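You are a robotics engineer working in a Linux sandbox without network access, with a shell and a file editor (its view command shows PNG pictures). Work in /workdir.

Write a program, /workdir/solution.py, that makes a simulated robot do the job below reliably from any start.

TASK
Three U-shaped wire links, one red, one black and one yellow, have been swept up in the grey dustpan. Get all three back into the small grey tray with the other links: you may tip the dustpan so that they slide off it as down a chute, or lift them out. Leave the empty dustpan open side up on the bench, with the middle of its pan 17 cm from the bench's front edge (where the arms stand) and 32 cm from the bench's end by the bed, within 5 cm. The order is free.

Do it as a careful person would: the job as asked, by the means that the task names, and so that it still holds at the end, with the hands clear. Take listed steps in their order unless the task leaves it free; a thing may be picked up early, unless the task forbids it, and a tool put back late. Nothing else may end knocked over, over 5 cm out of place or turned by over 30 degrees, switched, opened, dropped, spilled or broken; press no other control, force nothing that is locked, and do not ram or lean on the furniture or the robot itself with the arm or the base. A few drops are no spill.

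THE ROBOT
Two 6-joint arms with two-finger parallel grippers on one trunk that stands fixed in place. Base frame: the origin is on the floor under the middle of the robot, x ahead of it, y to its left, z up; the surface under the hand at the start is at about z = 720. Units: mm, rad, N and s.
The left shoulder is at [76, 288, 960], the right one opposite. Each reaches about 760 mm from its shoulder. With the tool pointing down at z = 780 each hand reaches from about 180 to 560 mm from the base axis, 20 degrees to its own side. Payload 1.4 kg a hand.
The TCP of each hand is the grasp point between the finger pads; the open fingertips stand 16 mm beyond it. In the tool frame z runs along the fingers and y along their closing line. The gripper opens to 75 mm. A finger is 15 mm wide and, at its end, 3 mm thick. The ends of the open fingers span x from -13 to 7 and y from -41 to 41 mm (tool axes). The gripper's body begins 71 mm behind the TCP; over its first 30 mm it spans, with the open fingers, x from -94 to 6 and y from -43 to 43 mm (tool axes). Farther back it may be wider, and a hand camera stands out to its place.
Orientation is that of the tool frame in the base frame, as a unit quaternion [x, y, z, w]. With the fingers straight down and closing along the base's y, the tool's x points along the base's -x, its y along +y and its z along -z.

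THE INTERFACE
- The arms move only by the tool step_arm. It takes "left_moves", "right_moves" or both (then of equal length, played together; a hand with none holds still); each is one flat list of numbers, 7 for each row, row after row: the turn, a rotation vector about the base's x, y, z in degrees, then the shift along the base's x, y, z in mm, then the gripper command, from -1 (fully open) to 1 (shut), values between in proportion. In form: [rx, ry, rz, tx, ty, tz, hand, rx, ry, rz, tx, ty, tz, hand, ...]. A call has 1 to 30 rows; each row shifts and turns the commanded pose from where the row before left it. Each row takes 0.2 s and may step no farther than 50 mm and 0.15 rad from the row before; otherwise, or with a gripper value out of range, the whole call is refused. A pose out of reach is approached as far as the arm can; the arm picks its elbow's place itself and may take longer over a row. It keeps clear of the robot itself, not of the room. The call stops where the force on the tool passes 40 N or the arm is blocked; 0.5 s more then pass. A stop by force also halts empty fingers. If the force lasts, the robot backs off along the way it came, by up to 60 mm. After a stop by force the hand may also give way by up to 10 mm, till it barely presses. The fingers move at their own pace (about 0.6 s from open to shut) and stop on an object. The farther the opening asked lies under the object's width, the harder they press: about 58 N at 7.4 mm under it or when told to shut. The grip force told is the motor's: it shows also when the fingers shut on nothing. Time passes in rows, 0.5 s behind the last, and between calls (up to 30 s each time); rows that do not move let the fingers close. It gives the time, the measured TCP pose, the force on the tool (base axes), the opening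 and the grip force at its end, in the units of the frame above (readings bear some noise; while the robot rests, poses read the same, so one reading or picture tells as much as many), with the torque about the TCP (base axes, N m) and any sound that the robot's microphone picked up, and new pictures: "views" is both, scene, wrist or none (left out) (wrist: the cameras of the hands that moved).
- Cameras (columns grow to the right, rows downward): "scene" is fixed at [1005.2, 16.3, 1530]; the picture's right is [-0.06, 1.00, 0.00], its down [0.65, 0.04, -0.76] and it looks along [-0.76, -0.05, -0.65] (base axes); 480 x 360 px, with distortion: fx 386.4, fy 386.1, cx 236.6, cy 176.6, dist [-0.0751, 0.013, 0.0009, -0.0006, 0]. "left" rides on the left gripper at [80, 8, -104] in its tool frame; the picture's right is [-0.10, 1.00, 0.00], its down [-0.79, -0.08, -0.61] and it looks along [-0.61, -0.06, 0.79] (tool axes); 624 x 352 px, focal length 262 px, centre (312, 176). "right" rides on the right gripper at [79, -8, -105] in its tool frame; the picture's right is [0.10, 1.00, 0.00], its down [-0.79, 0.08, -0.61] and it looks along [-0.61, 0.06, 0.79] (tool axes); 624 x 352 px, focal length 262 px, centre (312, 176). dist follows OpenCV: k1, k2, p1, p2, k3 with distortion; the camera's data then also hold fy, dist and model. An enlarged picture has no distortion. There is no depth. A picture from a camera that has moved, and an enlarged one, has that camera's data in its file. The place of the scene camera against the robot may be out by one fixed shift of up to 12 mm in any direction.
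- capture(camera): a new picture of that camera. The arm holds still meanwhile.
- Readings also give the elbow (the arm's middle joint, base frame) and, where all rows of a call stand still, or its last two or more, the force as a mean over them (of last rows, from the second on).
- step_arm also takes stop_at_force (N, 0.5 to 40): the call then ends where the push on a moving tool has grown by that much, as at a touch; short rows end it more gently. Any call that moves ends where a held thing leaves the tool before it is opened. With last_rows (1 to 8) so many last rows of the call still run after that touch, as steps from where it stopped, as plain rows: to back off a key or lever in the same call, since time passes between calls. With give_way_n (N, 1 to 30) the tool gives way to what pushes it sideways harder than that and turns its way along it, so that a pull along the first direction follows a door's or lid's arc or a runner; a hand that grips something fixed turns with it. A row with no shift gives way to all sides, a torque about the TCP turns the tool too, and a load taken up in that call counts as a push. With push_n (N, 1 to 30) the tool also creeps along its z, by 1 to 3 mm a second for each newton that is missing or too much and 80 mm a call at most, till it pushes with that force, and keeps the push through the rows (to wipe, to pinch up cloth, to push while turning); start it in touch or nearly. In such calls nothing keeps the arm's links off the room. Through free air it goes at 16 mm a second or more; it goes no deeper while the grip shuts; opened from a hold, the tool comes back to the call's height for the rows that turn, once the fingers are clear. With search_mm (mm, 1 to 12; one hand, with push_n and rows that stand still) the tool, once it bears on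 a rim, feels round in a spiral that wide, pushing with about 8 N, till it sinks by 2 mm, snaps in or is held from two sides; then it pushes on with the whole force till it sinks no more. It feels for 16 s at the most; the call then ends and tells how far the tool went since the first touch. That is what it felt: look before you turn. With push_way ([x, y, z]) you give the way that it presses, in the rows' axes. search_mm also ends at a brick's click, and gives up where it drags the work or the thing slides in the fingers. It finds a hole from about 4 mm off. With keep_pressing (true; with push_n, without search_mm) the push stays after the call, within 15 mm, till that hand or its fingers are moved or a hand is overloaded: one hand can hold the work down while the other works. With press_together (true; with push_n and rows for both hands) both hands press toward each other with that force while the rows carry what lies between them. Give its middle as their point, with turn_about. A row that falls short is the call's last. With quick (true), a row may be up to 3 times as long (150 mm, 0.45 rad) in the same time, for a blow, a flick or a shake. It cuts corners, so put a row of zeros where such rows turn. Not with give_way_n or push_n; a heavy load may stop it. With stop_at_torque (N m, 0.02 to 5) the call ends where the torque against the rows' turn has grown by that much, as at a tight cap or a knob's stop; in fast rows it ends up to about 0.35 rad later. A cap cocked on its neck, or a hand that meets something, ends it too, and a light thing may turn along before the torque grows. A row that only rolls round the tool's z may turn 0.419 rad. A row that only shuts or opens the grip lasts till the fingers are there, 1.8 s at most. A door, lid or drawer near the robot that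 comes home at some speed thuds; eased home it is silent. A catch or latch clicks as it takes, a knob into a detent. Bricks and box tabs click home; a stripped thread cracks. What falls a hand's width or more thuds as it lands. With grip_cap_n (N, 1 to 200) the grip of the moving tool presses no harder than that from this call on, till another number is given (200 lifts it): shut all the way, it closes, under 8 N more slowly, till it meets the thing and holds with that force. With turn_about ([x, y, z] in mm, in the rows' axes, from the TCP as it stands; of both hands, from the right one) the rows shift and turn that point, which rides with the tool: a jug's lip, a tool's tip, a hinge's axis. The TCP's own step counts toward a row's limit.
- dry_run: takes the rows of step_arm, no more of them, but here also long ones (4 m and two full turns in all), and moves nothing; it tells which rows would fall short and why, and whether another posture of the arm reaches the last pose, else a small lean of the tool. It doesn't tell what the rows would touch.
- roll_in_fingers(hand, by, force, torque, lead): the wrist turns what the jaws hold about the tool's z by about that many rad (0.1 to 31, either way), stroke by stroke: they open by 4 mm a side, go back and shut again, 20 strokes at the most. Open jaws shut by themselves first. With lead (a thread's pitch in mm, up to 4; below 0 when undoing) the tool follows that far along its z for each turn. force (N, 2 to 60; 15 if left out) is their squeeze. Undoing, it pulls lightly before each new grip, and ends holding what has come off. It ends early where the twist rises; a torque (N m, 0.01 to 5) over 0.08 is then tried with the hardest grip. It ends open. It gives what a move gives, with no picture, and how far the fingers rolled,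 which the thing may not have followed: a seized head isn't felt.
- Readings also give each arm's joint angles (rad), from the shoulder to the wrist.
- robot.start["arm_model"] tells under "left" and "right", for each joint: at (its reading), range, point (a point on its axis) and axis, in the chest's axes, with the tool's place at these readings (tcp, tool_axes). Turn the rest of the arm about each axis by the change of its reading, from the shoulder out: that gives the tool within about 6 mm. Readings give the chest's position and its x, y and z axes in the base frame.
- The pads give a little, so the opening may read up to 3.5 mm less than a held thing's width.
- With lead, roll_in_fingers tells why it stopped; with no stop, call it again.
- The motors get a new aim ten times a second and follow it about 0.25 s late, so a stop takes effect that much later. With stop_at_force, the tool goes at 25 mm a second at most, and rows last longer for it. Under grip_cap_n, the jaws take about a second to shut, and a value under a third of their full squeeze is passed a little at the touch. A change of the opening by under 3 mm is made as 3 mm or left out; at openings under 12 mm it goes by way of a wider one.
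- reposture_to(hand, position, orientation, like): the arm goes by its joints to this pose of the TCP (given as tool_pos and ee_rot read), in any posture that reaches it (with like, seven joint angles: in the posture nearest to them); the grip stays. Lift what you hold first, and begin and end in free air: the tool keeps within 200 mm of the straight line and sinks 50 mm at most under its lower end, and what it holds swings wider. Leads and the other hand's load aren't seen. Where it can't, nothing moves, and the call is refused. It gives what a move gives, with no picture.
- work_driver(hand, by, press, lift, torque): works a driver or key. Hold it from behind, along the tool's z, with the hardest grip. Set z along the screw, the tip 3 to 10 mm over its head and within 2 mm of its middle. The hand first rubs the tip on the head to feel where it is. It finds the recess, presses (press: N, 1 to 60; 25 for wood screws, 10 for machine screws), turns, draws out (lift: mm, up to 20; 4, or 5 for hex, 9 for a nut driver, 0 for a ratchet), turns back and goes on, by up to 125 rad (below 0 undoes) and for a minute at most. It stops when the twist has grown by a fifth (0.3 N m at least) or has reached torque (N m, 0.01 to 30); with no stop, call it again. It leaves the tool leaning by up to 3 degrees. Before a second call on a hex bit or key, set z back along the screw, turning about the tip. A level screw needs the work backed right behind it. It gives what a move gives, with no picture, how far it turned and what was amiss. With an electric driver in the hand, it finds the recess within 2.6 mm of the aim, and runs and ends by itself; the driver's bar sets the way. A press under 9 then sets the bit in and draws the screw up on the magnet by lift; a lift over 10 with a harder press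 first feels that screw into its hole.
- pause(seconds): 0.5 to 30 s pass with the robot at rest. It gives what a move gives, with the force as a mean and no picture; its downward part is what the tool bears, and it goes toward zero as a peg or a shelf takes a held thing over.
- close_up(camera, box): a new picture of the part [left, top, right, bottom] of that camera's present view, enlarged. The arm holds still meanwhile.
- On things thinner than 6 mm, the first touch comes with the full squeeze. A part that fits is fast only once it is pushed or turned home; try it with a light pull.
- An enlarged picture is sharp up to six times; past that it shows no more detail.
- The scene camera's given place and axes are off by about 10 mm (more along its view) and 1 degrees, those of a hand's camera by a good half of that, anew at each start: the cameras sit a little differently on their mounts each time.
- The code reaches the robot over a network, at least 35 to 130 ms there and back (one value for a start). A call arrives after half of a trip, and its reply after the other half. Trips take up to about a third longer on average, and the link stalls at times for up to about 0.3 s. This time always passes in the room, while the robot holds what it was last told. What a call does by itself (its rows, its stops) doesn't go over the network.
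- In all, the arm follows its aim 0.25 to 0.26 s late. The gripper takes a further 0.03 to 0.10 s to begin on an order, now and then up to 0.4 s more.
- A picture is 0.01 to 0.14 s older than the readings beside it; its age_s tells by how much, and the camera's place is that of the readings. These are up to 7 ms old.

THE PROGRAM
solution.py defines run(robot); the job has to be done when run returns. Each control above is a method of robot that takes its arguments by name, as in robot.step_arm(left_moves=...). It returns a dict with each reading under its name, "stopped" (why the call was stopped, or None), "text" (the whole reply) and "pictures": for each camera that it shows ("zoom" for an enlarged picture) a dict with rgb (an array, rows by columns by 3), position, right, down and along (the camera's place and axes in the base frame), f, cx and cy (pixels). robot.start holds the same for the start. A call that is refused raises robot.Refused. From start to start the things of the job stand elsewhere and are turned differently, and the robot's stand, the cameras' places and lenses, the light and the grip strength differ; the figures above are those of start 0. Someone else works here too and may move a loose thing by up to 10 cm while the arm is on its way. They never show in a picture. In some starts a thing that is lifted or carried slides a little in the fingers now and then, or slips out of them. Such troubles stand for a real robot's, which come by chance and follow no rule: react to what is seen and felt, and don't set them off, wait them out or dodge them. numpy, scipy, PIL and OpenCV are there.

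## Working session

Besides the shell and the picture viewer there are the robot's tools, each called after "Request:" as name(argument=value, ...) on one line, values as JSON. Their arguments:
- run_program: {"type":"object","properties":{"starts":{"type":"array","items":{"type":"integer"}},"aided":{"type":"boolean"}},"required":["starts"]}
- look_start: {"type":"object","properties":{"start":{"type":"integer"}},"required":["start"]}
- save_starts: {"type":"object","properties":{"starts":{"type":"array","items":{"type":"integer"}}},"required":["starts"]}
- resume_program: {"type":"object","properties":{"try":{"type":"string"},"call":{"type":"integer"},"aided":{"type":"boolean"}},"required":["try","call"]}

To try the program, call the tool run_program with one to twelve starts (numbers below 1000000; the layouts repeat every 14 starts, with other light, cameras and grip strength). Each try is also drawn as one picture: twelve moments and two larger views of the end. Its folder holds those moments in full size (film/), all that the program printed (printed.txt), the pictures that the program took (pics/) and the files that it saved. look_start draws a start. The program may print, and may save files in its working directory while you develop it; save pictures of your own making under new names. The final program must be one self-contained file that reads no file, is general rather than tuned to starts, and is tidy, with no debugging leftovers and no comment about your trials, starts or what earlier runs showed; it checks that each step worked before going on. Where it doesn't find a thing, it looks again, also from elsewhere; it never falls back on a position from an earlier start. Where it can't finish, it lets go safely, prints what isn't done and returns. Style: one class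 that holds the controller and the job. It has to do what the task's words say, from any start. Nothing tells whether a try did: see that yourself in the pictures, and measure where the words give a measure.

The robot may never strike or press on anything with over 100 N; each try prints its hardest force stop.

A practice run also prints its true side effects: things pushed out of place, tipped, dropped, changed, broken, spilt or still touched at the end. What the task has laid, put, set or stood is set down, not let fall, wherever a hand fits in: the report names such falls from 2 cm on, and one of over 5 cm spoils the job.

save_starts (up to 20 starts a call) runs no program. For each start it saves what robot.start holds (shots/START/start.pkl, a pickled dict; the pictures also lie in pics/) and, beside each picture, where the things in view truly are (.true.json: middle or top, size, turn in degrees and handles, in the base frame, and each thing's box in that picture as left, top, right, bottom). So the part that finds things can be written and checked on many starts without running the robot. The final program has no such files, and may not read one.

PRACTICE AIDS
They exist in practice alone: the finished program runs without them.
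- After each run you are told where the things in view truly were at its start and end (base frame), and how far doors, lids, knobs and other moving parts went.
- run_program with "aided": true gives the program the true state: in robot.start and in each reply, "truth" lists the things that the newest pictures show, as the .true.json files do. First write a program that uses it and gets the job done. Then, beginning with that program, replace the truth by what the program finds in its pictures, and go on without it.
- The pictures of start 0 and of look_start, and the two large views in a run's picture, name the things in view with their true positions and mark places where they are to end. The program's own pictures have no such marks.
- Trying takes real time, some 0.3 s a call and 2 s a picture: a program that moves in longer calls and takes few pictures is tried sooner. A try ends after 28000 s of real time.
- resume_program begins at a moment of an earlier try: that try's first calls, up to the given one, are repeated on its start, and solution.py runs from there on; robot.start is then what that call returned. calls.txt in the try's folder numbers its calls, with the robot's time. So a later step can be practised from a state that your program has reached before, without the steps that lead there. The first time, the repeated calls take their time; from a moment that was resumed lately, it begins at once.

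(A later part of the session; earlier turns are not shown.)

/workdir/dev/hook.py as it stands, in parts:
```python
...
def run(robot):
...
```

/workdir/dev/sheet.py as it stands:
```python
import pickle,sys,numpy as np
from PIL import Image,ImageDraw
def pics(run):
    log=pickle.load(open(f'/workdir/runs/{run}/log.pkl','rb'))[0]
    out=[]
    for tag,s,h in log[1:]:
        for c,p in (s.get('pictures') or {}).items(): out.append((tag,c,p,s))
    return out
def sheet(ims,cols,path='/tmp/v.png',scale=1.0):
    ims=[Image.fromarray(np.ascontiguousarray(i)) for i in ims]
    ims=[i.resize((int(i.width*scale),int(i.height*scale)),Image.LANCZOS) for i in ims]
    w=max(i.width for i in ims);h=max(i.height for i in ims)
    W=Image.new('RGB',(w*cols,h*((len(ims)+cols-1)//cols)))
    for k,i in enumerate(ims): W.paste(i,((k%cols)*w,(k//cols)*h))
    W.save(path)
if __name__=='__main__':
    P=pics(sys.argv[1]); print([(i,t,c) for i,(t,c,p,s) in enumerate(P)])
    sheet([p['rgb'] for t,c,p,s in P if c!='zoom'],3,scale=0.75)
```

```bash
cd /workdir; cut -c1-230 runs/006_start0/out.txt | head -150
```

```text
move(right, [230.0 -320.0 960.0], 0.00) -> None err [-0.7 -0.7  1.2] F [3.6 0.4 2.1] gap 75.1 t 2.6 #1
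move(left, [230.0 320.0 960.0], 0.00) -> None err [-1.   2.2 -0.3] F [ 3.  -1.7  0.9] gap 75.1 t 5.8 #2
> survey() #2
 fit pan {pose: [356.2 -78.5 1.566], change: [-0.000 -0.000 -8.9], share: 1.00, merit: 240.75, spread: [2.583 0.602 0.006 0.000 0.000 3.188]}
 fit pan {pose: [355.2 -78.3 1.565], change: [-0.000 0.000 -7.6], share: 1.00, merit: 239.09, spread: [1.103 0.237 0.002 0.000 0.000 1.377]}
 fit tray {pose: [301.9 266.9 0.750], change: [-0.000 -0.000 -8.8], share: 1.00, merit: 98.75, spread: [4.930 2.118 0.021 0.000 0.000 5.561]}
 fit tray {pose: [308.3 265.0 0.752], change: [0.000 -0.000 -15.5], share: 1.00, merit: 96.24, spread: [1.302 0.527 0.004 0.000 0.000 1.482]}
 find_link(<view>, yellow, [349.0 -79.2 723.5], 165, fn) -> ([296.0 -95.2 1.566], 0.96) #5
 find_link(<view>, yellow, [294.7 269.9 723.5], 100, fn) -> ([295.7 314.9 5.341], 0.15) #5
 find_link(<view>, black, [349.0 -79.2 723.5], 165, fn) -> ([347.0 -76.2 1.561], 0.90) #5
 find_link(<view>, black, [294.7 269.9 723.5], 100, fn) -> ([387.7 288.9 5.251], 0.27) #5
 find_link(<view>, red, [349.0 -79.2 723.5], 165, fn) -> ([398.0 -97.2 1.577], 0.98) #5
 find_link(<view>, red, [294.7 269.9 723.5], 100, fn) -> ([233.7 273.9 4.545], 0.16) #5
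survey() -> None {pan: [349.0 -79.2 1.565], tray: [294.7 269.9 0.752]} {yellow: [296.0 -95.2 1.566], black: [347.0 -76.2 1.561], red: [398.0 -97.2 1.577]} corner [161.0 -533.8 0.000] contents 647 #5 cpu 3.5
> choose_transfer(yellow) #5
choose_transfer(yellow) -> (left, tray) #5
left hand: yellow link to the tray
> pick(left, yellow) #5
  grip(left, 75.00) -> None gap 75.1 force 0.2 #6
  grip(left, 22.00) -> None gap 21.1 force 0.1 #8
  move(left, [260.0 320.0 910.0], 0.00) -> None err [-0.1  0.1 -1.2] F [0.4 0.5 2.6] gap 21.1 t 19.1 #10
  grip(left, 75.00) -> None gap 75.1 force 0.0 #11
  grip(left, 22.00) -> None gap 21.1 force 0.0 #13
  move(left, [230.0 380.0 940.0], 0.00) -> None err [-0.2 -0.2  0.8] F [ 0.3 -2.  -3.2] gap 21.1 t 28.9 #15
  grip(left, 75.00) -> None gap 75.1 force 0.1 #16
  grip(left, 22.00) -> None gap 21.1 force 0.0 #18
  move(left, [250.0 260.0 900.0], 0.00) -> None err [ 0.1 -2.1 -1.3] F [0.2 0.3 1.7] gap 21.1 t 39.2 #20
  grip(left, 75.00) -> None gap 74.8 force 0.0 #21
  grip(left, 22.00) -> None gap 20.8 force 0.0 #23
  move(left, [290.0 320.0 960.0], 0.00) -> None err [-0.9  0.6  0.5] F [-4.8 -1.6 -3. ] gap 20.8 t 49.0 #25
  grip(left, 75.00) -> None gap 75.1 force 0.1 #26
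  grip(left, 22.00) -> None gap 21.3 force 0.1 #28
Setback: the left camera doesn't make out the fingertips.
> survey() #29
 fit pan {pose: [356.3 -78.4 1.565], change: [-0.000 -0.000 -9.0], share: 1.00, merit: 240.68, spread: [2.571 0.600 0.006 0.000 0.000 3.175]}
 fit pan {pose: [355.0 -78.4 1.565], change: [-0.000 -0.000 -7.4], share: 0.99, merit: 237.13, spread: [1.105 0.240 0.002 0.000 0.000 1.380]}
 fit tray {pose: [301.9 267.0 0.751], change: [-0.000 -0.000 -8.6], share: 1.00, merit: 98.79, spread: [4.921 2.084 0.021 0.000 0.000 5.534]}
 fit tray {pose: [308.3 265.0 0.752], change: [-0.000 -0.000 -15.4], share: 1.00, merit: 96.27, spread: [1.297 0.524 0.004 0.000 0.000 1.476]}
 find_link(<view>, yellow, [349.0 -79.2 723.5], 165, fn) -> ([296.0 -96.2 1.567], 0.96) #32
 find_link(<view>, yellow, [294.7 269.9 723.5], 100, fn) -> ([295.7 314.9 5.325], 0.16) #32
 find_link(<view>, black, [349.0 -79.2 723.5], 165, fn) -> ([347.0 -76.2 1.561], 0.90) #32
 find_link(<view>, black, [294.7 269.9 723.5], 100, fn) -> ([386.7 289.9 5.273], 0.28) #32
 find_link(<view>, red, [349.0 -79.2 723.5], 165, fn) -> ([398.0 -97.2 1.578], 0.98) #32
 find_link(<view>, red, [294.7 269.9 723.5], 100, fn) -> ([233.7 273.9 4.533], 0.16) #32
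survey() -> None {pan: [349.0 -79.2 1.565], tray: [294.7 269.9 0.752]} {yellow: [296.0 -96.2 1.567], black: [347.0 -76.2 1.561], red: [398.0 -97.2 1.578]} corner [161.0 -533.8 0.000] contents 657 #32 cpu 3.0
> choose_transfer(yellow) #32
choose_transfer(yellow) -> (left, tray) #32
left hand: yellow link to the tray
> pick(left, yellow) #32
  grip(left, 75.00) -> None gap 74.8 force 0.0 #33
  grip(left, 22.00) -> None gap 21.1 force 0.1 #35
  move(left, [260.0 320.0 910.0], 0.00) -> None err [ 0.1 -0.5  0.2] F [3.  0.6 1.2] gap 21.1 t 69.9 #37
  grip(left, 75.00) -> None gap 75.1 force 0.0 #38
  grip(left, 22.00) -> None gap 21.1 force 0.1 #40
  move(left, [230.0 380.0 940.0], 0.00) -> None err [-1.   0.6 -0.3] F [ 0.5 -1.2 -1.7] gap 21.1 t 79.6 #42
  grip(left, 75.00) -> None gap 74.8 force 0.2 #43
  grip(left, 22.00) -> None gap 23.8 force 0.0 #45
  move(left, [250.0 260.0 900.0], 0.00) -> None err [-2.  -1.4 -2.2] F [0.3 1.4 1.3] gap 23.8 t 89.3 #47
  grip(left, 75.00) -> None gap 74.8 force 0.1 #48
  grip(left, 22.00) -> None gap 23.8 force 0.0 #50
  move(left, [290.0 320.0 960.0], 0.00) -> None err [ 0.5  0.7 -1.1] F [-6.4 -1.  -2.9] gap 23.8 t 98.5 #52
  grip(left, 75.00) -> None gap 74.5 force 0.0 #53
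  grip(left, 22.00) -> None gap 23.8 force 0.2 #55
Setback: the left camera doesn't make out the fingertips.
> survey() #56
 fit pan {pose: [356.3 -78.4 1.565], change: [-0.000 -0.000 -9.1], share: 1.00, merit: 240.70, spread: [2.580 0.599 0.006 0.000 0.000 3.180]}
 fit pan {pose: [355.2 -78.3 1.565], change: [-0.000 0.000 -7.7], share: 1.00, merit: 239.08, spread: [1.096 0.237 0.002 0.000 0.000 1.372]}
 fit tray {pose: [301.8 266.9 0.750], change: [-0.000 -0.000 -8.8], share: 1.00, merit: 98.76, spread: [4.923 2.097 0.021 0.000 0.000 5.543]}
 fit tray {pose: [308.2 265.1 0.751], change: [0.000 -0.000 -15.3], share: 1.00, merit: 96.32, spread: [1.303 0.528 0.004 0.000 0.000 1.484]}
 find_link(<view>, yellow, [349.0 -79.2 723.5], 165, fn) -> ([296.0 -96.2 1.566], 0.96) #59
 find_link(<view>, yellow, [294.7 269.9 723.5], 100, fn) -> ([295.7 314.9 5.319], 0.16) #59
 find_link(<view>, black, [349.0 -79.2 723.5], 165, fn) -> ([347.0 -76.2 1.562], 0.90) #59
 find_link(<view>, black, [294.7 269.9 723.5], 100, fn) -> ([386.7 289.9 5.259], 0.27) #59
 find_link(<view>, red, [349.0 -79.2 723.5], 165, fn) -> ([398.0 -97.2 1.577], 0.98) #59
 find_link(<view>, red, [294.7 269.9 723.5], 100, fn) -> ([233.7 273.9 4.529], 0.16) #59
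survey() -> None {pan: [349.0 -79.2 1.565], tray: [294.7 269.9 0.751]} {yellow: [296.0 -96.2 1.566], black: [347.0 -76.2 1.562], red: [398.0 -97.2 1.577]} corner [161.0 -533.8 0.000] contents 651 #59 cpu 3.2
> choose_transfer(yellow) #59
choose_transfer(yellow) -> (left, tray) #59
left hand: yellow link to the tray
> pick(left, yellow) #59
  grip(left, 75.00) -> None gap 74.8 force 0.0 #60
  grip(left, 22.00) -> None gap 23.8 force 0.1 #62
  move(left, [260.0 320.0 910.0], 0.00) -> None err [1.  0.8 1.1] F [ 3.4 -0.4  1.1] gap 23.8 t 118.9 #64
  grip(left, 75.00) -> None gap 75.1 force 0.1 #65
  grip(left, 22.00) -> None gap 21.1 force 0.0 #67
  move(left, [230.0 380.0 940.0], 0.00) -> None err [1.  1.9 2.3] F [-4.6 -1.4 -3.5] gap 21.1 t 128.5 #69
  grip(left, 75.00) -> None gap 75.1 force 0.0 #70
  grip(left, 22.00) -> None gap 22.4 force 0.1 #72
  move(left, [250.0 260.0 900.0], 0.00) -> None err [-0.9 -1.6 -1.6] F [-0.1  1.2  0.7] gap 22.4 t 138.1 #74
  grip(left, 75.00) -> None gap 75.1 force 0.1 #75
  grip(left, 22.00) -> None gap 21.1 force 0.0 #77
  move(left, [290.0 320.0 960.0], 0.00) -> None err [ 0.5  0.1 -2. ] F [-4.  -1.  -2.5] gap 21.1 t 147.8 #79
  grip(left, 75.00) -> None gap 74.8 force 0.1 #80
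  grip(left, 22.00) -> None gap 20.8 force 0.0 #82
Setback: the left camera doesn't make out the fingertips.
> survey() #83
 fit pan {pose: [356.1 -78.4 1.566], change: [-0.000 -0.000 -8.8], share: 1.00, merit: 240.75, spread: [2.596 0.606 0.006 0.000 0.000 3.199]}
 fit pan {pose: [355.1 -78.4 1.565], change: [-0.000 -0.000 -7.6], share: 0.99, merit: 237.11, spread: [1.097 0.244 0.002 0.000 0.000 1.370]}
 fit tray {pose: [301.8 266.9 0.752], change: [-0.000 -0.000 -8.7], share: 1.00, merit: 98.77, spread: [4.899 2.089 0.021 0.000 0.000 5.515]}
 fit tray {pose: [308.2 265.1 0.751], change: [0.000 -0.000 -15.3], share: 1.00, merit: 96.32, spread: [1.306 0.527 0.004 0.000 0.000 1.485]}
 find_link(<view>, yellow, [349.0 -79.3 723.5], 165, fn) -> ([296.0 -95.3 1.567], 0.95) #86
 find_link(<view>, yellow, [294.8 269.9 723.5], 100, fn) -> ([295.8 314.9 5.314], 0.16) #86
 find_link(<view>, black, [349.0 -79.3 723.5], 165, fn) -> ([347.0 -76.3 1.563], 0.90) #86
 find_link(<view>, black, [294.8 269.9 723.5], 100, fn) -> ([386.8 289.9 5.258], 0.27) #86
 find_link(<view>, red, [349.0 -79.3 723.5], 165, fn) -> ([398.0 -97.3 1.578], 0.98) #86
 find_link(<view>, red, [294.8 269.9 723.5], 100, fn) -> ([233.8 273.9 4.521], 0.16) #86
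survey() -> None {pan: [349.0 -79.3 1.565], tray: [294.8 269.9 0.751]} {yellow: [296.0 -95.3 1.567], black: [347.0 -76.3 1.563], red: [398.0 -97.3 1.578]} corner [161.0 -533.8 0.000] contents 648 #86 cpu 2.9
> choose_transfer(yellow) #86
choose_transfer(yellow) -> (left, tray) #86
left hand: yellow link to the tray
> pick(left, yellow) #86
  grip(left, 75.00) -> None gap 75.1 force 0.1 #87
  grip(left, 22.00) -> None gap 21.1 force 0.1 #89
  move(left, [260.0 320.0 910.0], 0.00) -> None err [1.1 0.6 1.4] F [ 3.2 -0.3  1.5] gap 21.1 t 168.9 #91
  grip(left, 75.00) -> None gap 75.1 force 0.1 #92
  grip(left, 22.00) -> None gap 21.1 force 0.1 #94
 calibrate(left) -> None [-8.7 -0.047 -0.361] #95
 move(left, [296.0 -92.3 828.5], 4.71) -> None err [0.8 1.  2.1] F [-4.4  8.7 -0.9] gap 35.9 t 181.6 #96
  fit pan {pose: [352.9 -92.9 1.629], change: [-0.035 -0.044 -0.917], share: 0.99, merit: 81.57, spread: [1.379 1.427 0.006 0.010 0.010 1.127]}
 locate(left, pan) -> (<view>, True) shift [-3.818 17.2 -0.917] twist [-2.1 -2.5 -3.6] #97
 find_link(<view>, yellow, [296.0 -95.3 723.5], 130, fn) -> ([299.0 -97.3 1.558], 0.98) #97
 move(left, [299.0 -94.3 753.5], 4.70) -> None err [-0.6  0.8  2.2] F [-6.3 11.5  1.4] gap 35.9 t 184.8 #98
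  fit pan {pose: [350.3 -77.1 1.571], change: [0.003 0.006 -1.047], share: 0.74, merit: 24.67, spread: [1.707 1.424 0.013 0.016 0.013 1.643]}
  fit pan {pose: [350.3 -77.4 1.571], change: [0.003 0.004 -0.983], share: 0.80, merit: 29.74, spread: [1.699 1.459 0.012 0.016 0.013 1.657]}
 locate(left, pan) -> (<view>, True) shift [-5.247 15.7 -1.900] twist [-1.9 -2.2 -4. ] #99
 find_link(<view>, yellow, [299.0 -97.3 723.5], 60, fn) -> ([299.0 -98.3 1.557], 0.97) #99
 move(left, [299.0 -95.3 732.5], 4.70, 15.00) -> None err [ 0.4 -0.8 -1.9] F [ 1.3 -3.5  0.8] gap 35.9 t 187.7 #100
 move(left, [299.0 -95.3 718.5], 4.70) -> None err [ 0.4 -0.9 10.5] F [-2.3  1.1  5.6] gap 35.9 t 189.3 #101
 grip(left, 0.00, 16.00) -> None gap 15.1 force 15.3 #102
pick(left, yellow) -> None #102 cpu 1.4
> put(left, yellow, tray) #102
 move(left, [296.7 -95.9 756.0]) -> None err [ 3.5 -0.9  1.2] F [ 3.4 -6.  -1.6] gap 15.1 t 193.6 #103
 move(left, [276.1 219.6 756.0], 5.50) -> None err [-1.2  1.  -1.2] F [ 3.4 -2.8 -2.7] gap 15.1 t 199.7 #104
  fit tray {pose: [290.9 252.3 0.748], change: [0.026 -0.023 2.729], share: 1.00, merit: 54.29, spread: [1.027 1.210 0.008 0.016 0.015 1.292]}
 locate(left, tray) -> (<view>, True) shift [-1.265 33.1 0.829] twist [-0.4 -3.4 -3.8] #105
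 move(left, [276.1 219.6 757.5], 5.50, 15.00) -> None err [-1.1  0.  -0.2] F [-2.4  2.5  1.1] gap 15.1 t 201.9 #106
 move(left, [276.1 219.6 725.0], 5.50) -> None err [-1.2  0.5  1. ] F [ 0.4 -1.5  6.4] gap 15.1 t 203.9 #107
 grip(left, 25.00) -> None gap 25.1 force 0.0 #108
put(left, yellow, tray) -> None #108
move(left, [275.1 220.6 770.0]) -> None err [ 0.8 -0.4  0.8] F [-2.1  1.5 -0.6] gap 25.1 t 206.7 #109
move(left, [268.7 223.0 815.0]) -> None err [ 0.1 -0.9 -0.4] F [ 0.1  0.9 -2.1] gap 25.1 t 208.3 #110
move(left, [230.0 320.0 960.0], 0.00) -> None err [-0.1  0.3  0.6] F [-0.6 -1.3 -3. ] gap 25.1 t 211.3 #111
> survey() #111
 fit pan {pose: [359.9 -78.4 1.561], change: [-0.000 -0.000 -8.7], share: 1.00, merit: 240.81, spread: [2.572 0.598 0.006 0.000 0.000 3.195]}
 fit pan {pose: [358.7 -78.3 1.562], change: [-0.000 -0.000 -7.2], share: 0.99, merit: 237.19, spread: [1.083 0.238 0.002 0.000 0.000 1.372]}
 fit tray {pose: [298.7 264.1 0.751], change: [-0.000 -0.000 -8.9], share: 1.00, merit: 98.70, spread: [4.970 2.087 0.021 0.000 0.000 5.564]}
 fit tray {pose: [305.0 262.3 0.752], change: [0.000 -0.000 -15.4], share: 1.00, merit: 96.30, spread: [1.318 0.525 0.004 0.000 0.000 1.493]}
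 find_link(<view>, yellow, [352.9 -79.1 723.5], 165, fn) -> ([400.9 -107.1 1.562], 0.17) #114
 find_link(<view>, yellow, [291.5 267.0 723.5], 100, fn) -> ([272.5 216.0 2.376], 0.96) #114
 find_link(<view>, black, [352.9 -79.1 723.5], 165, fn) -> ([350.9 -76.1 1.572], 0.91) #114
```

View /workdir/runs/006_start0/film.png

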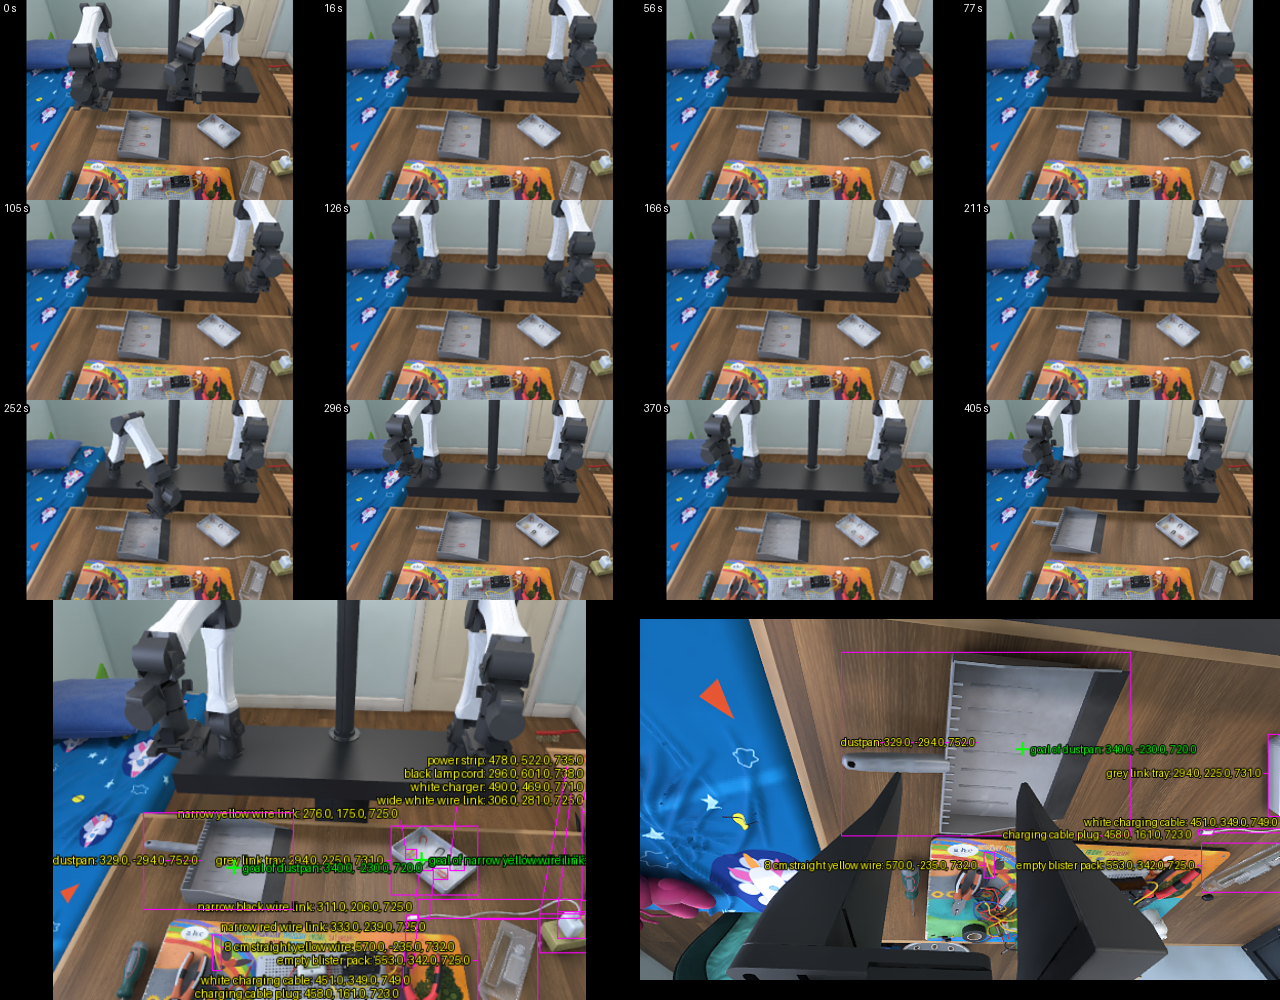

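```bash
cd /workdir; cut -c1-230 runs/006_start0/out.txt | sed -n '151,400p' | grep -v "find_link.*fn) -> (.*, 0\.[0-3]" 
```

```text
 find_link(<view>, black, [291.5 267.0 723.5], 100, fn) -> ([277.5 216.0 2.356], 0.53) #114
 find_link(<view>, red, [352.9 -79.1 723.5], 165, fn) -> ([400.9 -97.1 1.576], 0.98) #114
survey() -> None {pan: [352.9 -79.1 1.562], tray: [291.5 267.0 0.752]} {yellow: [272.5 216.0 2.376], black: [350.9 -76.1 1.572], red: [400.9 -97.1 1.576]} corner [161.0 -533.8 0.000] contents 854 #114 cpu 2.9
> choose_transfer(black) #114
choose_transfer(black) -> (right, pan) #114
right hand: black link to the pan
> pick(right, black) #114
  grip(right, 75.00) -> None gap 75.1 force 0.0 #115
  grip(right, 22.00) -> None gap 21.1 force 0.1 #117
 calibrate(right) -> None [-3.568 -0.229 13.4] #118
 move(right, [350.8 -73.1 828.5], 1.57) -> None err [ 1.8  1.4 -1. ] F [-3.3 -2.9 -0.5] gap 35.9 t 227.1 #119
  fit pan {pose: [346.9 -63.3 1.548], change: [-0.063 0.029 4.430], share: 1.00, merit: 123.37, spread: [1.267 1.349 0.004 0.006 0.008 0.476]}
 locate(right, pan) -> (<view>, True) shift [4.819 17.4 4.430] twist [-3.6  1.6  0.8] #120
 find_link(<view>, black, [350.9 -76.1 723.5], 130, fn) -> ([351.9 -75.1 1.565], 0.88) #120
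 move(right, [351.9 -72.1 753.5], 1.56) -> None err [-0.4 -2.9 -0.8] F [-0.4 -1.2  3.4] gap 35.9 t 230.3 #121
  fit pan {pose: [351.8 -75.1 1.560], change: [-0.008 0.001 -0.317], share: 1.00, merit: 97.78, spread: [1.107 0.872 0.006 0.004 0.007 0.347]}
 locate(right, pan) -> (<view>, True) shift [5.881 13.4 4.113] twist [-4.1  1.7  0.9] #122
 find_link(<view>, black, [351.9 -75.1 723.5], 60, fn) -> ([351.9 -76.1 1.572], 0.93) #122
 move(right, [351.8 -73.1 732.5], 1.57, 15.00) -> None err [-3.1 -3.3 -2.4] F [-0.2 -1.5  1.5] gap 35.9 t 232.7 #123
 move(right, [351.8 -73.1 732.5], 1.57, 15.00) -> None err [2.5 3.1 0.9] F [ 0.  -1.7 -1.2] gap 35.9 t 233.9 #124
 move(right, [351.8 -73.1 732.5], 1.57, 15.00) -> None err [-3.  -0.6 -0.2] F [ 3.2  1.3 -2.4] gap 35.9 t 235.1 #125
 move(right, [351.8 -73.1 718.5], 1.57) -> None err [-0.5  0.1 10.2] F [-5.  -3.3  8.4] gap 36.2 t 236.6 #126
 grip(right, 0.00, 16.00) -> None gap 15.4 force 10.2 #127
pick(right, black) -> None #127
> put(right, black, pan) #127
 move(right, [351.7 -72.9 737.5]) -> None err [1.4 0.3 0.6] F [-0.8  0.3 -3. ] gap 15.4 t 240.7 #128
 move(right, [303.2 -38.7 737.5], 0.79) -> None err [ 0.1 -0.5  0. ] F [ 1.8  1.8 -1.9] gap 15.4 t 244.3 #129
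  fit pan {pose: [353.1 -78.5 1.557], change: [-0.011 -0.002 -1.182], share: 1.00, merit: 58.84, spread: [1.144 2.037 0.007 0.021 0.010 3.684]}
 locate(right, pan) -> (<view>, True) shift [5.461 12.5 2.931] twist [-4.7  1.6  1.2] #130
 move(right, [303.2 -38.7 736.3], 0.79, 15.00) -> None err [-0.4 -1.7 -0.5] F [ 1.6  2.3 -0.8] gap 15.4 t 246.5 #131
 move(right, [303.2 -38.7 725.0], 0.79) -> None err [-4.  -2.1  3.7] F [-2.  -2.8  5.7] gap 15.4 t 247.9 #132
 grip(right, 25.00) -> None gap 25.4 force 0.0 #133
put(right, black, pan) -> None #133
move(right, [299.1 -40.1 770.0]) -> None err [1.8 0.3 1.2] F [-0.7 -0.4 -2.2] gap 25.4 t 250.7 #134
move(right, [291.9 -47.9 815.0]) -> None err [ 0.8 -0.6  1. ] F [ 1.7  0.  -2.3] gap 25.4 t 252.1 #135
move(right, [230.0 -320.0 960.0], 0.00) -> None err [0.1 0.3 2.3] F [-1.7  2.1 -1.9] gap 25.4 t 256.1 #136
> survey() #136
 fit pan {pose: [363.0 -79.4 1.562], change: [-0.000 -0.000 -9.0], share: 1.00, merit: 240.69, spread: [2.548 0.596 0.006 0.000 0.000 3.171]}
 fit pan {pose: [361.5 -79.4 1.562], change: [-0.000 -0.000 -7.5], share: 1.00, merit: 241.13, spread: [1.081 0.239 0.002 0.000 0.000 1.372]}
 fit tray {pose: [298.5 264.0 0.751], change: [-0.000 -0.000 -8.7], share: 1.00, merit: 98.74, spread: [4.981 2.089 0.021 0.000 0.000 5.570]}
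 fit tray {pose: [305.0 262.3 0.752], change: [-0.000 -0.000 -15.3], share: 1.00, merit: 96.31, spread: [1.317 0.524 0.004 0.000 0.000 1.492]}
 find_link(<view>, yellow, [291.4 267.0 723.5], 100, fn) -> ([272.4 216.0 2.377], 0.96) #139
 find_link(<view>, black, [355.5 -80.3 723.5], 165, fn) -> ([294.5 -44.3 0.799], 0.94) #139
 find_link(<view>, black, [291.4 267.0 723.5], 100, fn) -> ([277.4 216.0 2.359], 0.54) #139
 find_link(<view>, red, [355.5 -80.3 723.5], 165, fn) -> ([402.5 -98.3 1.564], 0.95) #139
survey() -> None {pan: [355.5 -80.3 1.562], tray: [291.4 267.0 0.752]} {yellow: [272.4 216.0 2.377], black: [294.5 -44.3 0.799], red: [402.5 -98.3 1.564]} corner [161.0 -533.8 0.000] contents 857 #139 cpu 3.3
> choose_transfer(black) #139
choose_transfer(black) -> (left, tray) #139
left hand: black link to the tray
> pick(left, black) #139
 move(left, [296.6 -42.2 828.5], 3.94) -> None err [-1.7  0.2 -0.1] F [-3.   6.8 -0.7] gap 36.2 t 267.6 #141
  fit pan {pose: [359.6 -62.5 1.557], change: [-0.027 0.003 -0.623], share: 1.00, merit: 104.67, spread: [1.678 1.494 0.006 0.012 0.013 0.938]}
 locate(left, pan) -> (<view>, True) shift [-5.450 14.9 0.206] twist [-1.9 -3.3 -3.4] #142
 find_link(<view>, black, [294.5 -44.3 723.5], 130, fn) -> ([296.5 -44.3 0.808], 0.84) #142
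 move(left, [298.6 -42.2 753.5], 3.95) -> None err [-0.9  1.5 -1.6] F [ 1.  -2.1  0.4] gap 36.2 t 270.6 #143
  fit pan {pose: [355.8 -80.4 1.563], change: [-0.004 0.003 -0.635], share: 0.99, merit: 67.84, spread: [0.705 0.410 0.005 0.007 0.013 0.689]}
 locate(left, pan) -> (<view>, True) shift [-5.655 15.0 -0.429] twist [-2.2 -3.2 -3.5] #144
 find_link(<view>, black, [296.5 -44.3 723.5], 60, fn) -> ([295.5 -44.3 0.805], 0.82) #144
 move(left, [297.6 -42.2 732.5], 3.95, 15.00) -> None err [-1.1 -0.8 -0.5] F [-0.9  0.   0.8] gap 36.2 t 273.0 #145
 move(left, [297.6 -42.2 718.5], 3.95) -> None err [-0.1  0.4  9. ] F [-2.6  3.6  6.8] gap 36.2 t 274.6 #146
 grip(left, 0.00, 16.00) -> None gap 15.1 force 14.8 #147
pick(left, black) -> None #147
> put(left, black, tray) #147
 move(left, [298.5 -42.5 756.0]) -> None err [ 0.8  0.3 -0.5] F [ 0.6 -1.6 -2. ] gap 15.1 t 279.0 #148
 move(left, [307.8 249.5 756.0], 5.50) -> None err [-0.8 -0.   0.5] F [ 4.4 -1.6 -2.9] gap 15.1 t 284.0 #149
  fit tray {pose: [286.6 247.7 0.758], change: [0.036 -0.009 1.674], share: 1.00, merit: 51.27, spread: [1.135 0.997 0.008 0.013 0.015 0.662]}
 locate(left, tray) -> (<view>, True) shift [-0.768 34.3 1.245] twist [-0.1 -3.6 -3.8] #150
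 move(left, [307.8 249.5 758.2], 5.50, 15.00) -> None err [-0.3  1.1 -0.3] F [-2.3  2.4  0.8] gap 15.1 t 286.3 #151
 move(left, [307.8 249.5 725.0], 5.50) -> None err [-2.2  0.5  0.8] F [-0.6  0.1  3.4] gap 15.1 t 288.3 #152
 grip(left, 25.00) -> None gap 25.1 force 0.1 #153
put(left, black, tray) -> None #153
move(left, [306.0 250.0 770.0]) -> None err [ 0.  -0.1  0. ] F [-0.1  0.6 -2.5] gap 25.1 t 291.1 #154
move(left, [298.6 251.5 815.0]) -> None err [ 0.6 -1.   1. ] F [ 0.7  0.3 -2. ] gap 25.1 t 292.6 #155
move(left, [230.0 320.0 960.0], 0.00) -> None err [ 0.2 -0.4  1.1] F [ 2.1 -0.1 -0.8] gap 25.1 t 295.7 #156
> survey() #156
 fit pan {pose: [362.9 -79.2 1.562], change: [-0.000 -0.000 -9.0], share: 1.00, merit: 240.70, spread: [2.545 0.596 0.006 0.000 0.000 3.176]}
 fit pan {pose: [361.2 -79.2 1.562], change: [-0.000 -0.000 -7.2], share: 0.99, merit: 237.19, spread: [1.093 0.237 0.002 0.000 0.000 1.391]}
 fit tray {pose: [294.9 260.8 0.747], change: [-0.000 -0.000 -8.1], share: 1.00, merit: 98.93, spread: [4.969 2.060 0.021 0.000 0.000 5.545]}
 fit tray {pose: [301.7 259.1 0.749], change: [-0.000 -0.000 -15.1], share: 1.00, merit: 96.44, spread: [1.321 0.518 0.004 0.000 0.000 1.490]}
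 find_link(<view>, yellow, [288.4 263.7 723.5], 100, fn) -> ([269.4 213.7 2.376], 0.96) #159
 find_link(<view>, black, [288.4 263.7 723.5], 100, fn) -> ([305.4 244.7 2.374], 0.82) #159
 find_link(<view>, red, [355.4 -80.0 723.5], 165, fn) -> ([402.4 -98.0 1.567], 0.96) #159
survey() -> None {pan: [355.4 -80.0 1.562], tray: [288.4 263.7 0.749]} {yellow: [269.4 213.7 2.376], black: [305.4 244.7 2.374], red: [402.4 -98.0 1.567]} corner [161.0 -533.8 0.000] contents 1029 #159 cpu 3.1
> choose_transfer(red) #159
choose_transfer(red) -> (right, pan) #159
right hand: red link to the pan
> pick(right, red) #159
 move(right, [402.4 -95.0 828.5], 1.57) -> None err [2.8 1.6 0.3] F [1.5 0.3 0.1] gap 36.2 t 304.7 #160
  fit pan {pose: [358.0 -85.2 1.569], change: [0.017 0.006 0.478], share: 1.00, merit: 128.83, spread: [1.114 1.422 0.004 0.006 0.007 0.919]}
 locate(right, pan) -> (<view>, True) shift [2.780 17.4 3.409] twist [-3.7  1.9  0.8] #161
 find_link(<view>, red, [402.4 -98.0 723.5], 130, fn) -> ([403.4 -97.0 1.556], 0.97) #161
 move(right, [403.4 -94.0 753.5], 1.56) -> None err [-2.6 -0.8 -1.3] F [-0.2 -0.1  1.6] gap 36.2 t 307.7 #162
  fit pan {pose: [355.6 -78.9 1.556], change: [0.001 0.003 1.317], share: 1.00, merit: 94.62, spread: [0.894 1.167 0.006 0.006 0.006 0.873]}
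 locate(right, pan) -> (<view>, True) shift [2.703 16.5 4.726] twist [-3.6  2.1  1.1] #163
 find_link(<view>, red, [403.4 -97.0 723.5], 60, fn) -> ([403.4 -97.0 1.554], 0.98) #163
 move(right, [403.4 -94.0 732.5], 1.55, 15.00) -> None err [-3.8 -0.4 -1.4] F [ 0.4 -1.   1.6] gap 36.2 t 310.1 #164
 move(right, [403.4 -94.0 732.5], 1.55, 15.00) -> None err [ 1.  -0.4 -1.2] F [-2.7 -2.   1.7] gap 36.2 t 311.3 #165
 move(right, [403.4 -94.0 718.5], 1.55) -> None err [ 1.3  2.1 10.3] F [-1.  -1.7  8.2] gap 36.5 t 312.9 #166
 grip(right, 0.00, 16.00) -> None gap 15.1 force 13.6 #167
pick(right, red) -> None #167
> put(right, red, pan) #167
 move(right, [402.1 -93.5 737.5]) -> None err [ 1.1  0.6 -0.7] F [ 0.9  0.1 -1.4] gap 15.1 t 316.8 #168
 move(right, [305.8 -39.6 737.5], 0.26) -> None err [-1.1 -1.5 -0.3] F [ 5.6  3.1 -2.6] gap 15.1 t 322.0 #169
  fit pan {pose: [358.2 -78.5 1.558], change: [-0.020 -0.001 -2.296], share: 1.00, merit: 55.68, spread: [0.748 1.583 0.008 0.032 0.017 4.654]}
 locate(right, pan) -> (<view>, True) shift [-0.259 14.8 2.430] twist [-4.8  2.   1.3] #170
 move(right, [305.8 -39.6 734.8], 0.26, 15.00) -> None err [-1.  -1.5  0. ] F [ 2.   2.4 -1.2] gap 15.1 t 324.2 #171
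 move(right, [305.8 -39.6 725.0], 0.26) -> None err [-0.2 -0.5  4.3] F [-3.8 -1.6  4. ] gap 15.1 t 325.6 #172
 grip(right, 25.00) -> None gap 25.1 force 0.1 #173
put(right, red, pan) -> None #173
move(right, [305.0 -38.1 770.0]) -> None err [ 2.5 -0.2 -0.2] F [ 0.4 -1.5 -3. ] gap 25.1 t 328.4 #174
move(right, [297.6 -46.0 815.0]) -> None err [ 1.1 -0.1  0.7] F [ 0.2  1.1 -3. ] gap 25.1 t 329.8 #175
move(right, [230.0 -320.0 960.0], 0.00) -> None err [0.6 0.  3.1] F [ 3.1 -0.1  0.5] gap 25.1 t 333.6 #176
> survey() #176
 fit pan {pose: [375.2 -80.9 1.555], change: [0.000 -0.000 -13.3], share: 1.00, merit: 237.16, spread: [2.533 0.595 0.006 0.000 0.000 3.241]}
 fit pan {pose: [367.7 -81.1 1.563], change: [-0.000 0.000 -8.1], share: 1.00, merit: 238.96, spread: [1.095 0.234 0.002 0.000 0.000 1.380]}
 fit tray {pose: [295.1 260.8 0.747], change: [-0.000 -0.000 -8.3], share: 1.00, merit: 98.88, spread: [4.987 2.064 0.021 0.000 0.000 5.559]}
 fit tray {pose: [301.7 259.1 0.749], change: [-0.000 -0.000 -15.0], share: 1.00, merit: 96.47, spread: [1.325 0.519 0.004 0.000 0.000 1.495]}
 find_link(<view>, yellow, [288.4 263.7 723.5], 100, fn) -> ([269.4 213.7 2.375], 0.96) #179
 find_link(<view>, black, [288.4 263.7 723.5], 100, fn) -> ([305.4 244.7 2.371], 0.82) #179
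 find_link(<view>, red, [361.3 -82.1 723.5], 165, fn) -> ([301.3 -41.1 0.269], 0.95) #179
survey() -> None {pan: [361.3 -82.1 1.563], tray: [288.4 263.7 0.749]} {yellow: [269.4 213.7 2.375], black: [305.4 244.7 2.371], red: [301.3 -41.1 0.269]} corner [161.0 -533.8 0.000] contents 1035 #179 cpu 3.2
> choose_transfer(red) #179
choose_transfer(red) -> (left, tray) #179
left hand: red link to the tray
> pick(left, red) #179
 move(left, [304.2 -40.3 828.5], 0.27) -> None err [ 0.5 -0.2 -1. ] F [-5.8  6.8 -0.6] gap 36.2 t 341.8 #180
  fit pan {pose: [365.8 -66.6 1.562], change: [-0.020 0.004 -1.914], share: 0.95, merit: 136.70, spread: [0.701 0.863 0.003 0.007 0.005 0.554]}
 locate(left, pan) -> (<view>, True) shift [-5.347 18.6 -0.669] twist [-1.3 -3.5 -3.8] #181
 find_link(<view>, red, [301.3 -41.1 723.5], 130, fn) -> ([306.3 -41.1 0.289], 0.97) #181
 move(left, [309.2 -40.3 753.5], 0.29) -> None err [0.1 0.3 0.3] F [ 0.3 -0.9  1.9] gap 36.2 t 344.8 #182
  fit pan {pose: [361.6 -83.2 1.565], change: [-0.015 -0.005 -0.622], share: 0.96, merit: 67.99, spread: [0.823 0.552 0.005 0.009 0.012 0.965]}
 locate(left, pan) -> (<view>, True) shift [-5.621 19.8 -1.291] twist [-2.1 -3.8 -3.8] #183
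 find_link(<view>, red, [306.3 -41.1 723.5], 60, fn) -> ([307.3 -41.1 0.272], 0.96) #183
 move(left, [310.2 -40.3 732.5], 0.27, 15.00) -> None err [-0.7 -2.   0.9] F [-2.7  3.   1.4] gap 36.2 t 347.2 #184
 move(left, [310.2 -40.3 718.5], 0.27) -> None err [ 1.5 -0.2  9.7] F [-1.7  1.3  6. ] gap 36.2 t 349.0 #185
 grip(left, 0.00, 16.00) -> None gap 15.1 force 15.4 #186
pick(left, red) -> None #186
> put(left, red, tray) #186
 move(left, [312.0 -41.6 756.0]) -> None err [-0.6  2.1 -2.7] F [ 1.1 -1.  -2.5] gap 15.1 t 353.4 #187
 move(left, [335.8 283.2 756.0], 0.79) -> None err [-1.   1.2 -0.8] F [ 3.1 -0.2 -2.1] gap 15.1 t 358.0 #188
  fit tray {pose: [286.1 245.8 0.748], change: [0.037 0.001 2.353], share: 1.00, merit: 39.20, spread: [1.224 1.305 0.010 0.023 0.022 0.819]}
 locate(left, tray) -> (<view>, True) shift [-3.362 37.7 1.061] twist [ 0.  -3.6 -3.8] #189
 move(left, [335.8 283.2 757.6], 0.79, 15.00) -> None err [0.3 0.8 0.4] F [ 2.9  0.7 -1.5] gap 15.1 t 360.3 #190
 move(left, [335.8 283.2 725.0], 0.79) -> None err [-2.1 -0.7  0.4] F [-0.7  0.2  2.8] gap 15.1 t 362.3 #191
 grip(left, 25.00) -> None gap 25.1 force 0.0 #192
put(left, red, tray) -> None #192
move(left, [333.2 282.5 770.0]) -> None err [ 0.7 -0.6  0.4] F [ 0.1  1.1 -3.7] gap 25.1 t 365.2 #193
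move(left, [325.1 283.1 815.0]) -> None err [1.  0.1 0.4] F [-1.1  0.4 -1.5] gap 25.1 t 366.8 #194
move(left, [230.0 320.0 960.0], 0.00) -> None err [-0.9 -0.2 -0.1] F [-2.3 -1.4 -2.8] gap 25.1 t 370.2 #195
> survey() #195
 fit pan {pose: [375.0 -80.8 1.556], change: [0.000 -0.000 -13.4], share: 1.00, merit: 239.19, spread: [2.538 0.593 0.006 0.000 0.000 3.240]}
 fit pan {pose: [367.5 -81.2 1.564], change: [-0.000 0.000 -8.0], share: 1.00, merit: 240.98, spread: [1.078 0.233 0.002 0.000 0.000 1.355]}
 fit tray {pose: [297.4 258.4 0.744], change: [-0.000 -0.000 -8.6], share: 1.00, merit: 98.82, spread: [4.922 2.047 0.021 0.000 0.000 5.530]}
 fit tray {pose: [303.7 256.9 0.743], change: [-0.000 -0.000 -15.2], share: 1.00, merit: 96.40, spread: [1.312 0.514 0.004 0.000 0.000 1.485]}
 find_link(<view>, yellow, [290.3 261.5 723.5], 100, fn) -> ([271.3 211.5 2.368], 0.96) #198
 find_link(<view>, black, [290.3 261.5 723.5], 100, fn) -> ([306.3 243.5 2.359], 0.83) #198
 find_link(<view>, red, [290.3 261.5 723.5], 100, fn) -> ([330.3 275.5 0.768], 0.98) #198
survey() -> None {pan: [361.2 -82.2 1.564], tray: [290.3 261.5 0.743]} {yellow: [271.3 211.5 2.368], black: [306.3 243.5 2.359], red: [330.3 275.5 0.768]} corner [161.0 -533.8 0.000] contents 1262 #198 cpu 3.4
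> move_pan() #198
 move(right, [360.0 -247.1 853.5], 1.56) -> None err [ 0.8  0.  -0.2] F [-2.8 -0.9  1.1] gap 58.3 t 378.6 #199
  fit pan {pose: [360.2 -89.1 1.576], change: [0.045 0.012 2.814], share: 1.00, merit: 161.85, spread: [0.859 0.761 0.004 0.004 0.005 0.925]}
 locate(right, pan) -> (<view>, True) shift [-1.201 21.8 5.244] twist [-2.2  2.7  0.7] #200
 move(right, [360.0 -247.1 795.5], 1.56, 15.00) -> None err [-2.6  0.6 -2.6] F [ 3.2 -0.4 -0.4] gap 58.3 t 381.7 #201
  fit pan {pose: [360.8 -80.6 1.563], change: [0.002 0.001 0.325], share: 0.93, merit: 60.95, spread: [0.815 1.060 0.004 0.012 0.004 1.004]}
 locate(right, pan) -> (<view>, True) shift [-0.660 20.2 5.569] twist [-2.1  2.8  0.7] #202
 move(right, [360.0 -247.1 753.5], 1.56, 12) -> None err [-2.2  0.7 -0.5] F [-1.2  0.   1.8] gap 58.3 t 384.5 #203
 grip(right, 0.00, 35.00) -> None gap 21.9 force 32.5 #204
 move(right, [360.0 -247.1 760.5]) -> None err [-0.7 -2.2 -1.1] F [ 0.6  0.7 -3.5] gap 21.9 t 388.2 #205
 move(right, [331.0 -378.8 760.5], 1.57) -> None err [-1.9 -0.2 -0.7] F [ 2.8  0.2 -4.4] gap 21.9 t 391.6 #206
 move(right, [331.0 -378.8 753.5], 1.57) -> None err [-2.6  0.2 -0.2] F [0.3 0.8 2.3] gap 21.9 t 393.0 #207
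 grip(right, 58.00) -> None gap 57.8 force 0.1 #208
move_pan() -> None #208
move(right, [328.7 -378.4 770.0]) -> None err [ 3.5 -0.1  1.3] F [-0.5  1.3 -1.3] gap 57.8 t 395.6 #209
move(right, [320.6 -376.1 815.0]) -> None err [ 2.  -1.9  1.9] F [ 1.2  0.1 -1.7] gap 57.8 t 397.2 #210
move(right, [230.0 -320.0 960.0], 0.00) -> None err [-0.6 -0.2  0.9] F [ 0.9  0.5 -1.7] gap 57.8 t 402.8 #211
> survey() #211
 fit pan {pose: [332.3 -205.2 1.572], change: [-0.000 -0.000 -6.594], share: 1.00, merit: 241.31, spread: [2.711 0.936 0.006 0.000 0.000 3.220]}
 fit pan {pose: [330.1 -205.6 1.570], change: [-0.000 0.000 -4.232], share: 0.99, merit: 237.72, spread: [1.095 0.368 0.002 0.000 0.000 1.326]}
 fit tray {pose: [296.7 258.4 0.744], change: [-0.000 -0.000 -8.1], share: 1.00, merit: 98.95, spread: [4.960 2.030 0.021 0.000 0.000 5.534]}
 fit tray {pose: [303.8 256.8 0.743], change: [-0.000 -0.000 -15.3], share: 1.00, merit: 96.35, spread: [1.312 0.514 0.004 0.000 0.000 1.485]}
 find_link(<view>, yellow, [290.3 261.5 723.5], 100, fn) -> ([271.3 211.5 2.370], 0.96) #214
 find_link(<view>, black, [290.3 261.5 723.5], 100, fn) -> ([306.3 243.5 2.359], 0.84) #214
 find_link(<view>, red, [290.3 261.5 723.5], 100, fn) -> ([330.3 275.5 0.769], 0.98) #214
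survey() -> None {pan: [326.6 -206.8 1.570], tray: [290.3 261.5 0.743]} {yellow: [271.3 211.5 2.370], black: [306.3 243.5 2.359], red: [330.3 275.5 0.769]} corner [161.0 -533.8 0.000] contents 1253 #214 cpu 3.4
Done: the three links lie in the tray and the dustpan stands in its place.
```

```bash
cd /workdir/dev; cat > lg.py <<'EOF'
import pickle,sys,glob,numpy as np
from sheet import sheet
def load(run):
    if not run.startswith('/'): run=sorted(glob.glob(f'/workdir/runs/{run}'))[-1]
    return pickle.load(open(run+'/log.pkl','rb'))
def pictures(run):
    st,L=load(run); out={}
    for e in L:
        if e[0]=='call':
            for c,p in (e[4].get('pictures') or {}).items(): out[e[1]]=(c,p,e[4])
    return out
if __name__=='__main__':
    P=pictures(sys.argv[1])
    if len(sys.argv)==2: print([(k,v[0]) for k,v in P.items()])
    else:
        n=[int(a) for a in sys.argv[2].split(',')]
        sheet([P[k][1]['rgb'] for k in n],int(sys.argv[3]) if len(sys.argv)>3 else 2,scale=float(sys.argv[4]) if len(sys.argv)>4 else 1)
EOF
python lg.py 006_start0; python lg.py 006_start0 7,9,12,14,93,95 2
```

```text
[(3, 'scene'), (4, 'zoom'), (5, 'zoom'), (7, 'left'), (9, 'left'), (12, 'left'), (14, 'left'), (17, 'left'), (19, 'left'), (22, 'left'), (24, 'left'), (27, 'left'), (29, 'left'), (30, 'scene'), (31, 'zoom'), (32, 'zoom'), (34, 'left'), (36, 'left'), (39, 'left'), (41, 'left'), (44, 'left'), (46, 'left'), (49, 'left'), (51, 'left'), (54, 'left'), (56, 'left'), (57, 'scene'), (58, 'zoom'), (59, 'zoom'), (61, 'left'), (63, 'left'), (66, 'left'), (68, 'left'), (71, 'left'), (73, 'left'), (76, 'left'), (78, 'left'), (81, 'left'), (83, 'left'), (84, 'scene'), (85, 'zoom'), (86, 'zoom'), (88, 'left'), (90, 'left'), (93, 'left'), (95, 'left'), (97, 'left'), (99, 'left'), (105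, 'left'), (112, 'scene'), (113, 'zoom'), (114, 'zoom'), (116, 'right'), (118, 'right'), (120, 'right'), (122, 'right'), (130, 'right'), (137, 'scene'), (138, 'zoom'), (139, 'zoom'), (142, 'left'), (144, 'left'), (150, 'left'), (157, 'scene'), (158, 'zoom'), (159, 'zoom'), (161, 'right'), (163, 'right'), (170, 'right'), (177, 'scene'), (178, 'zoom'), (179, 'zoom'), (181, 'left'), (183, 'left'), (189, 'left'), (196, 'scene'), (197, 'zoom'), (198, 'zoom'), (200, 'right'), (202, 'right'), (212, 'scene'), (213, 'zoom'), (214, 'zoom')]
```

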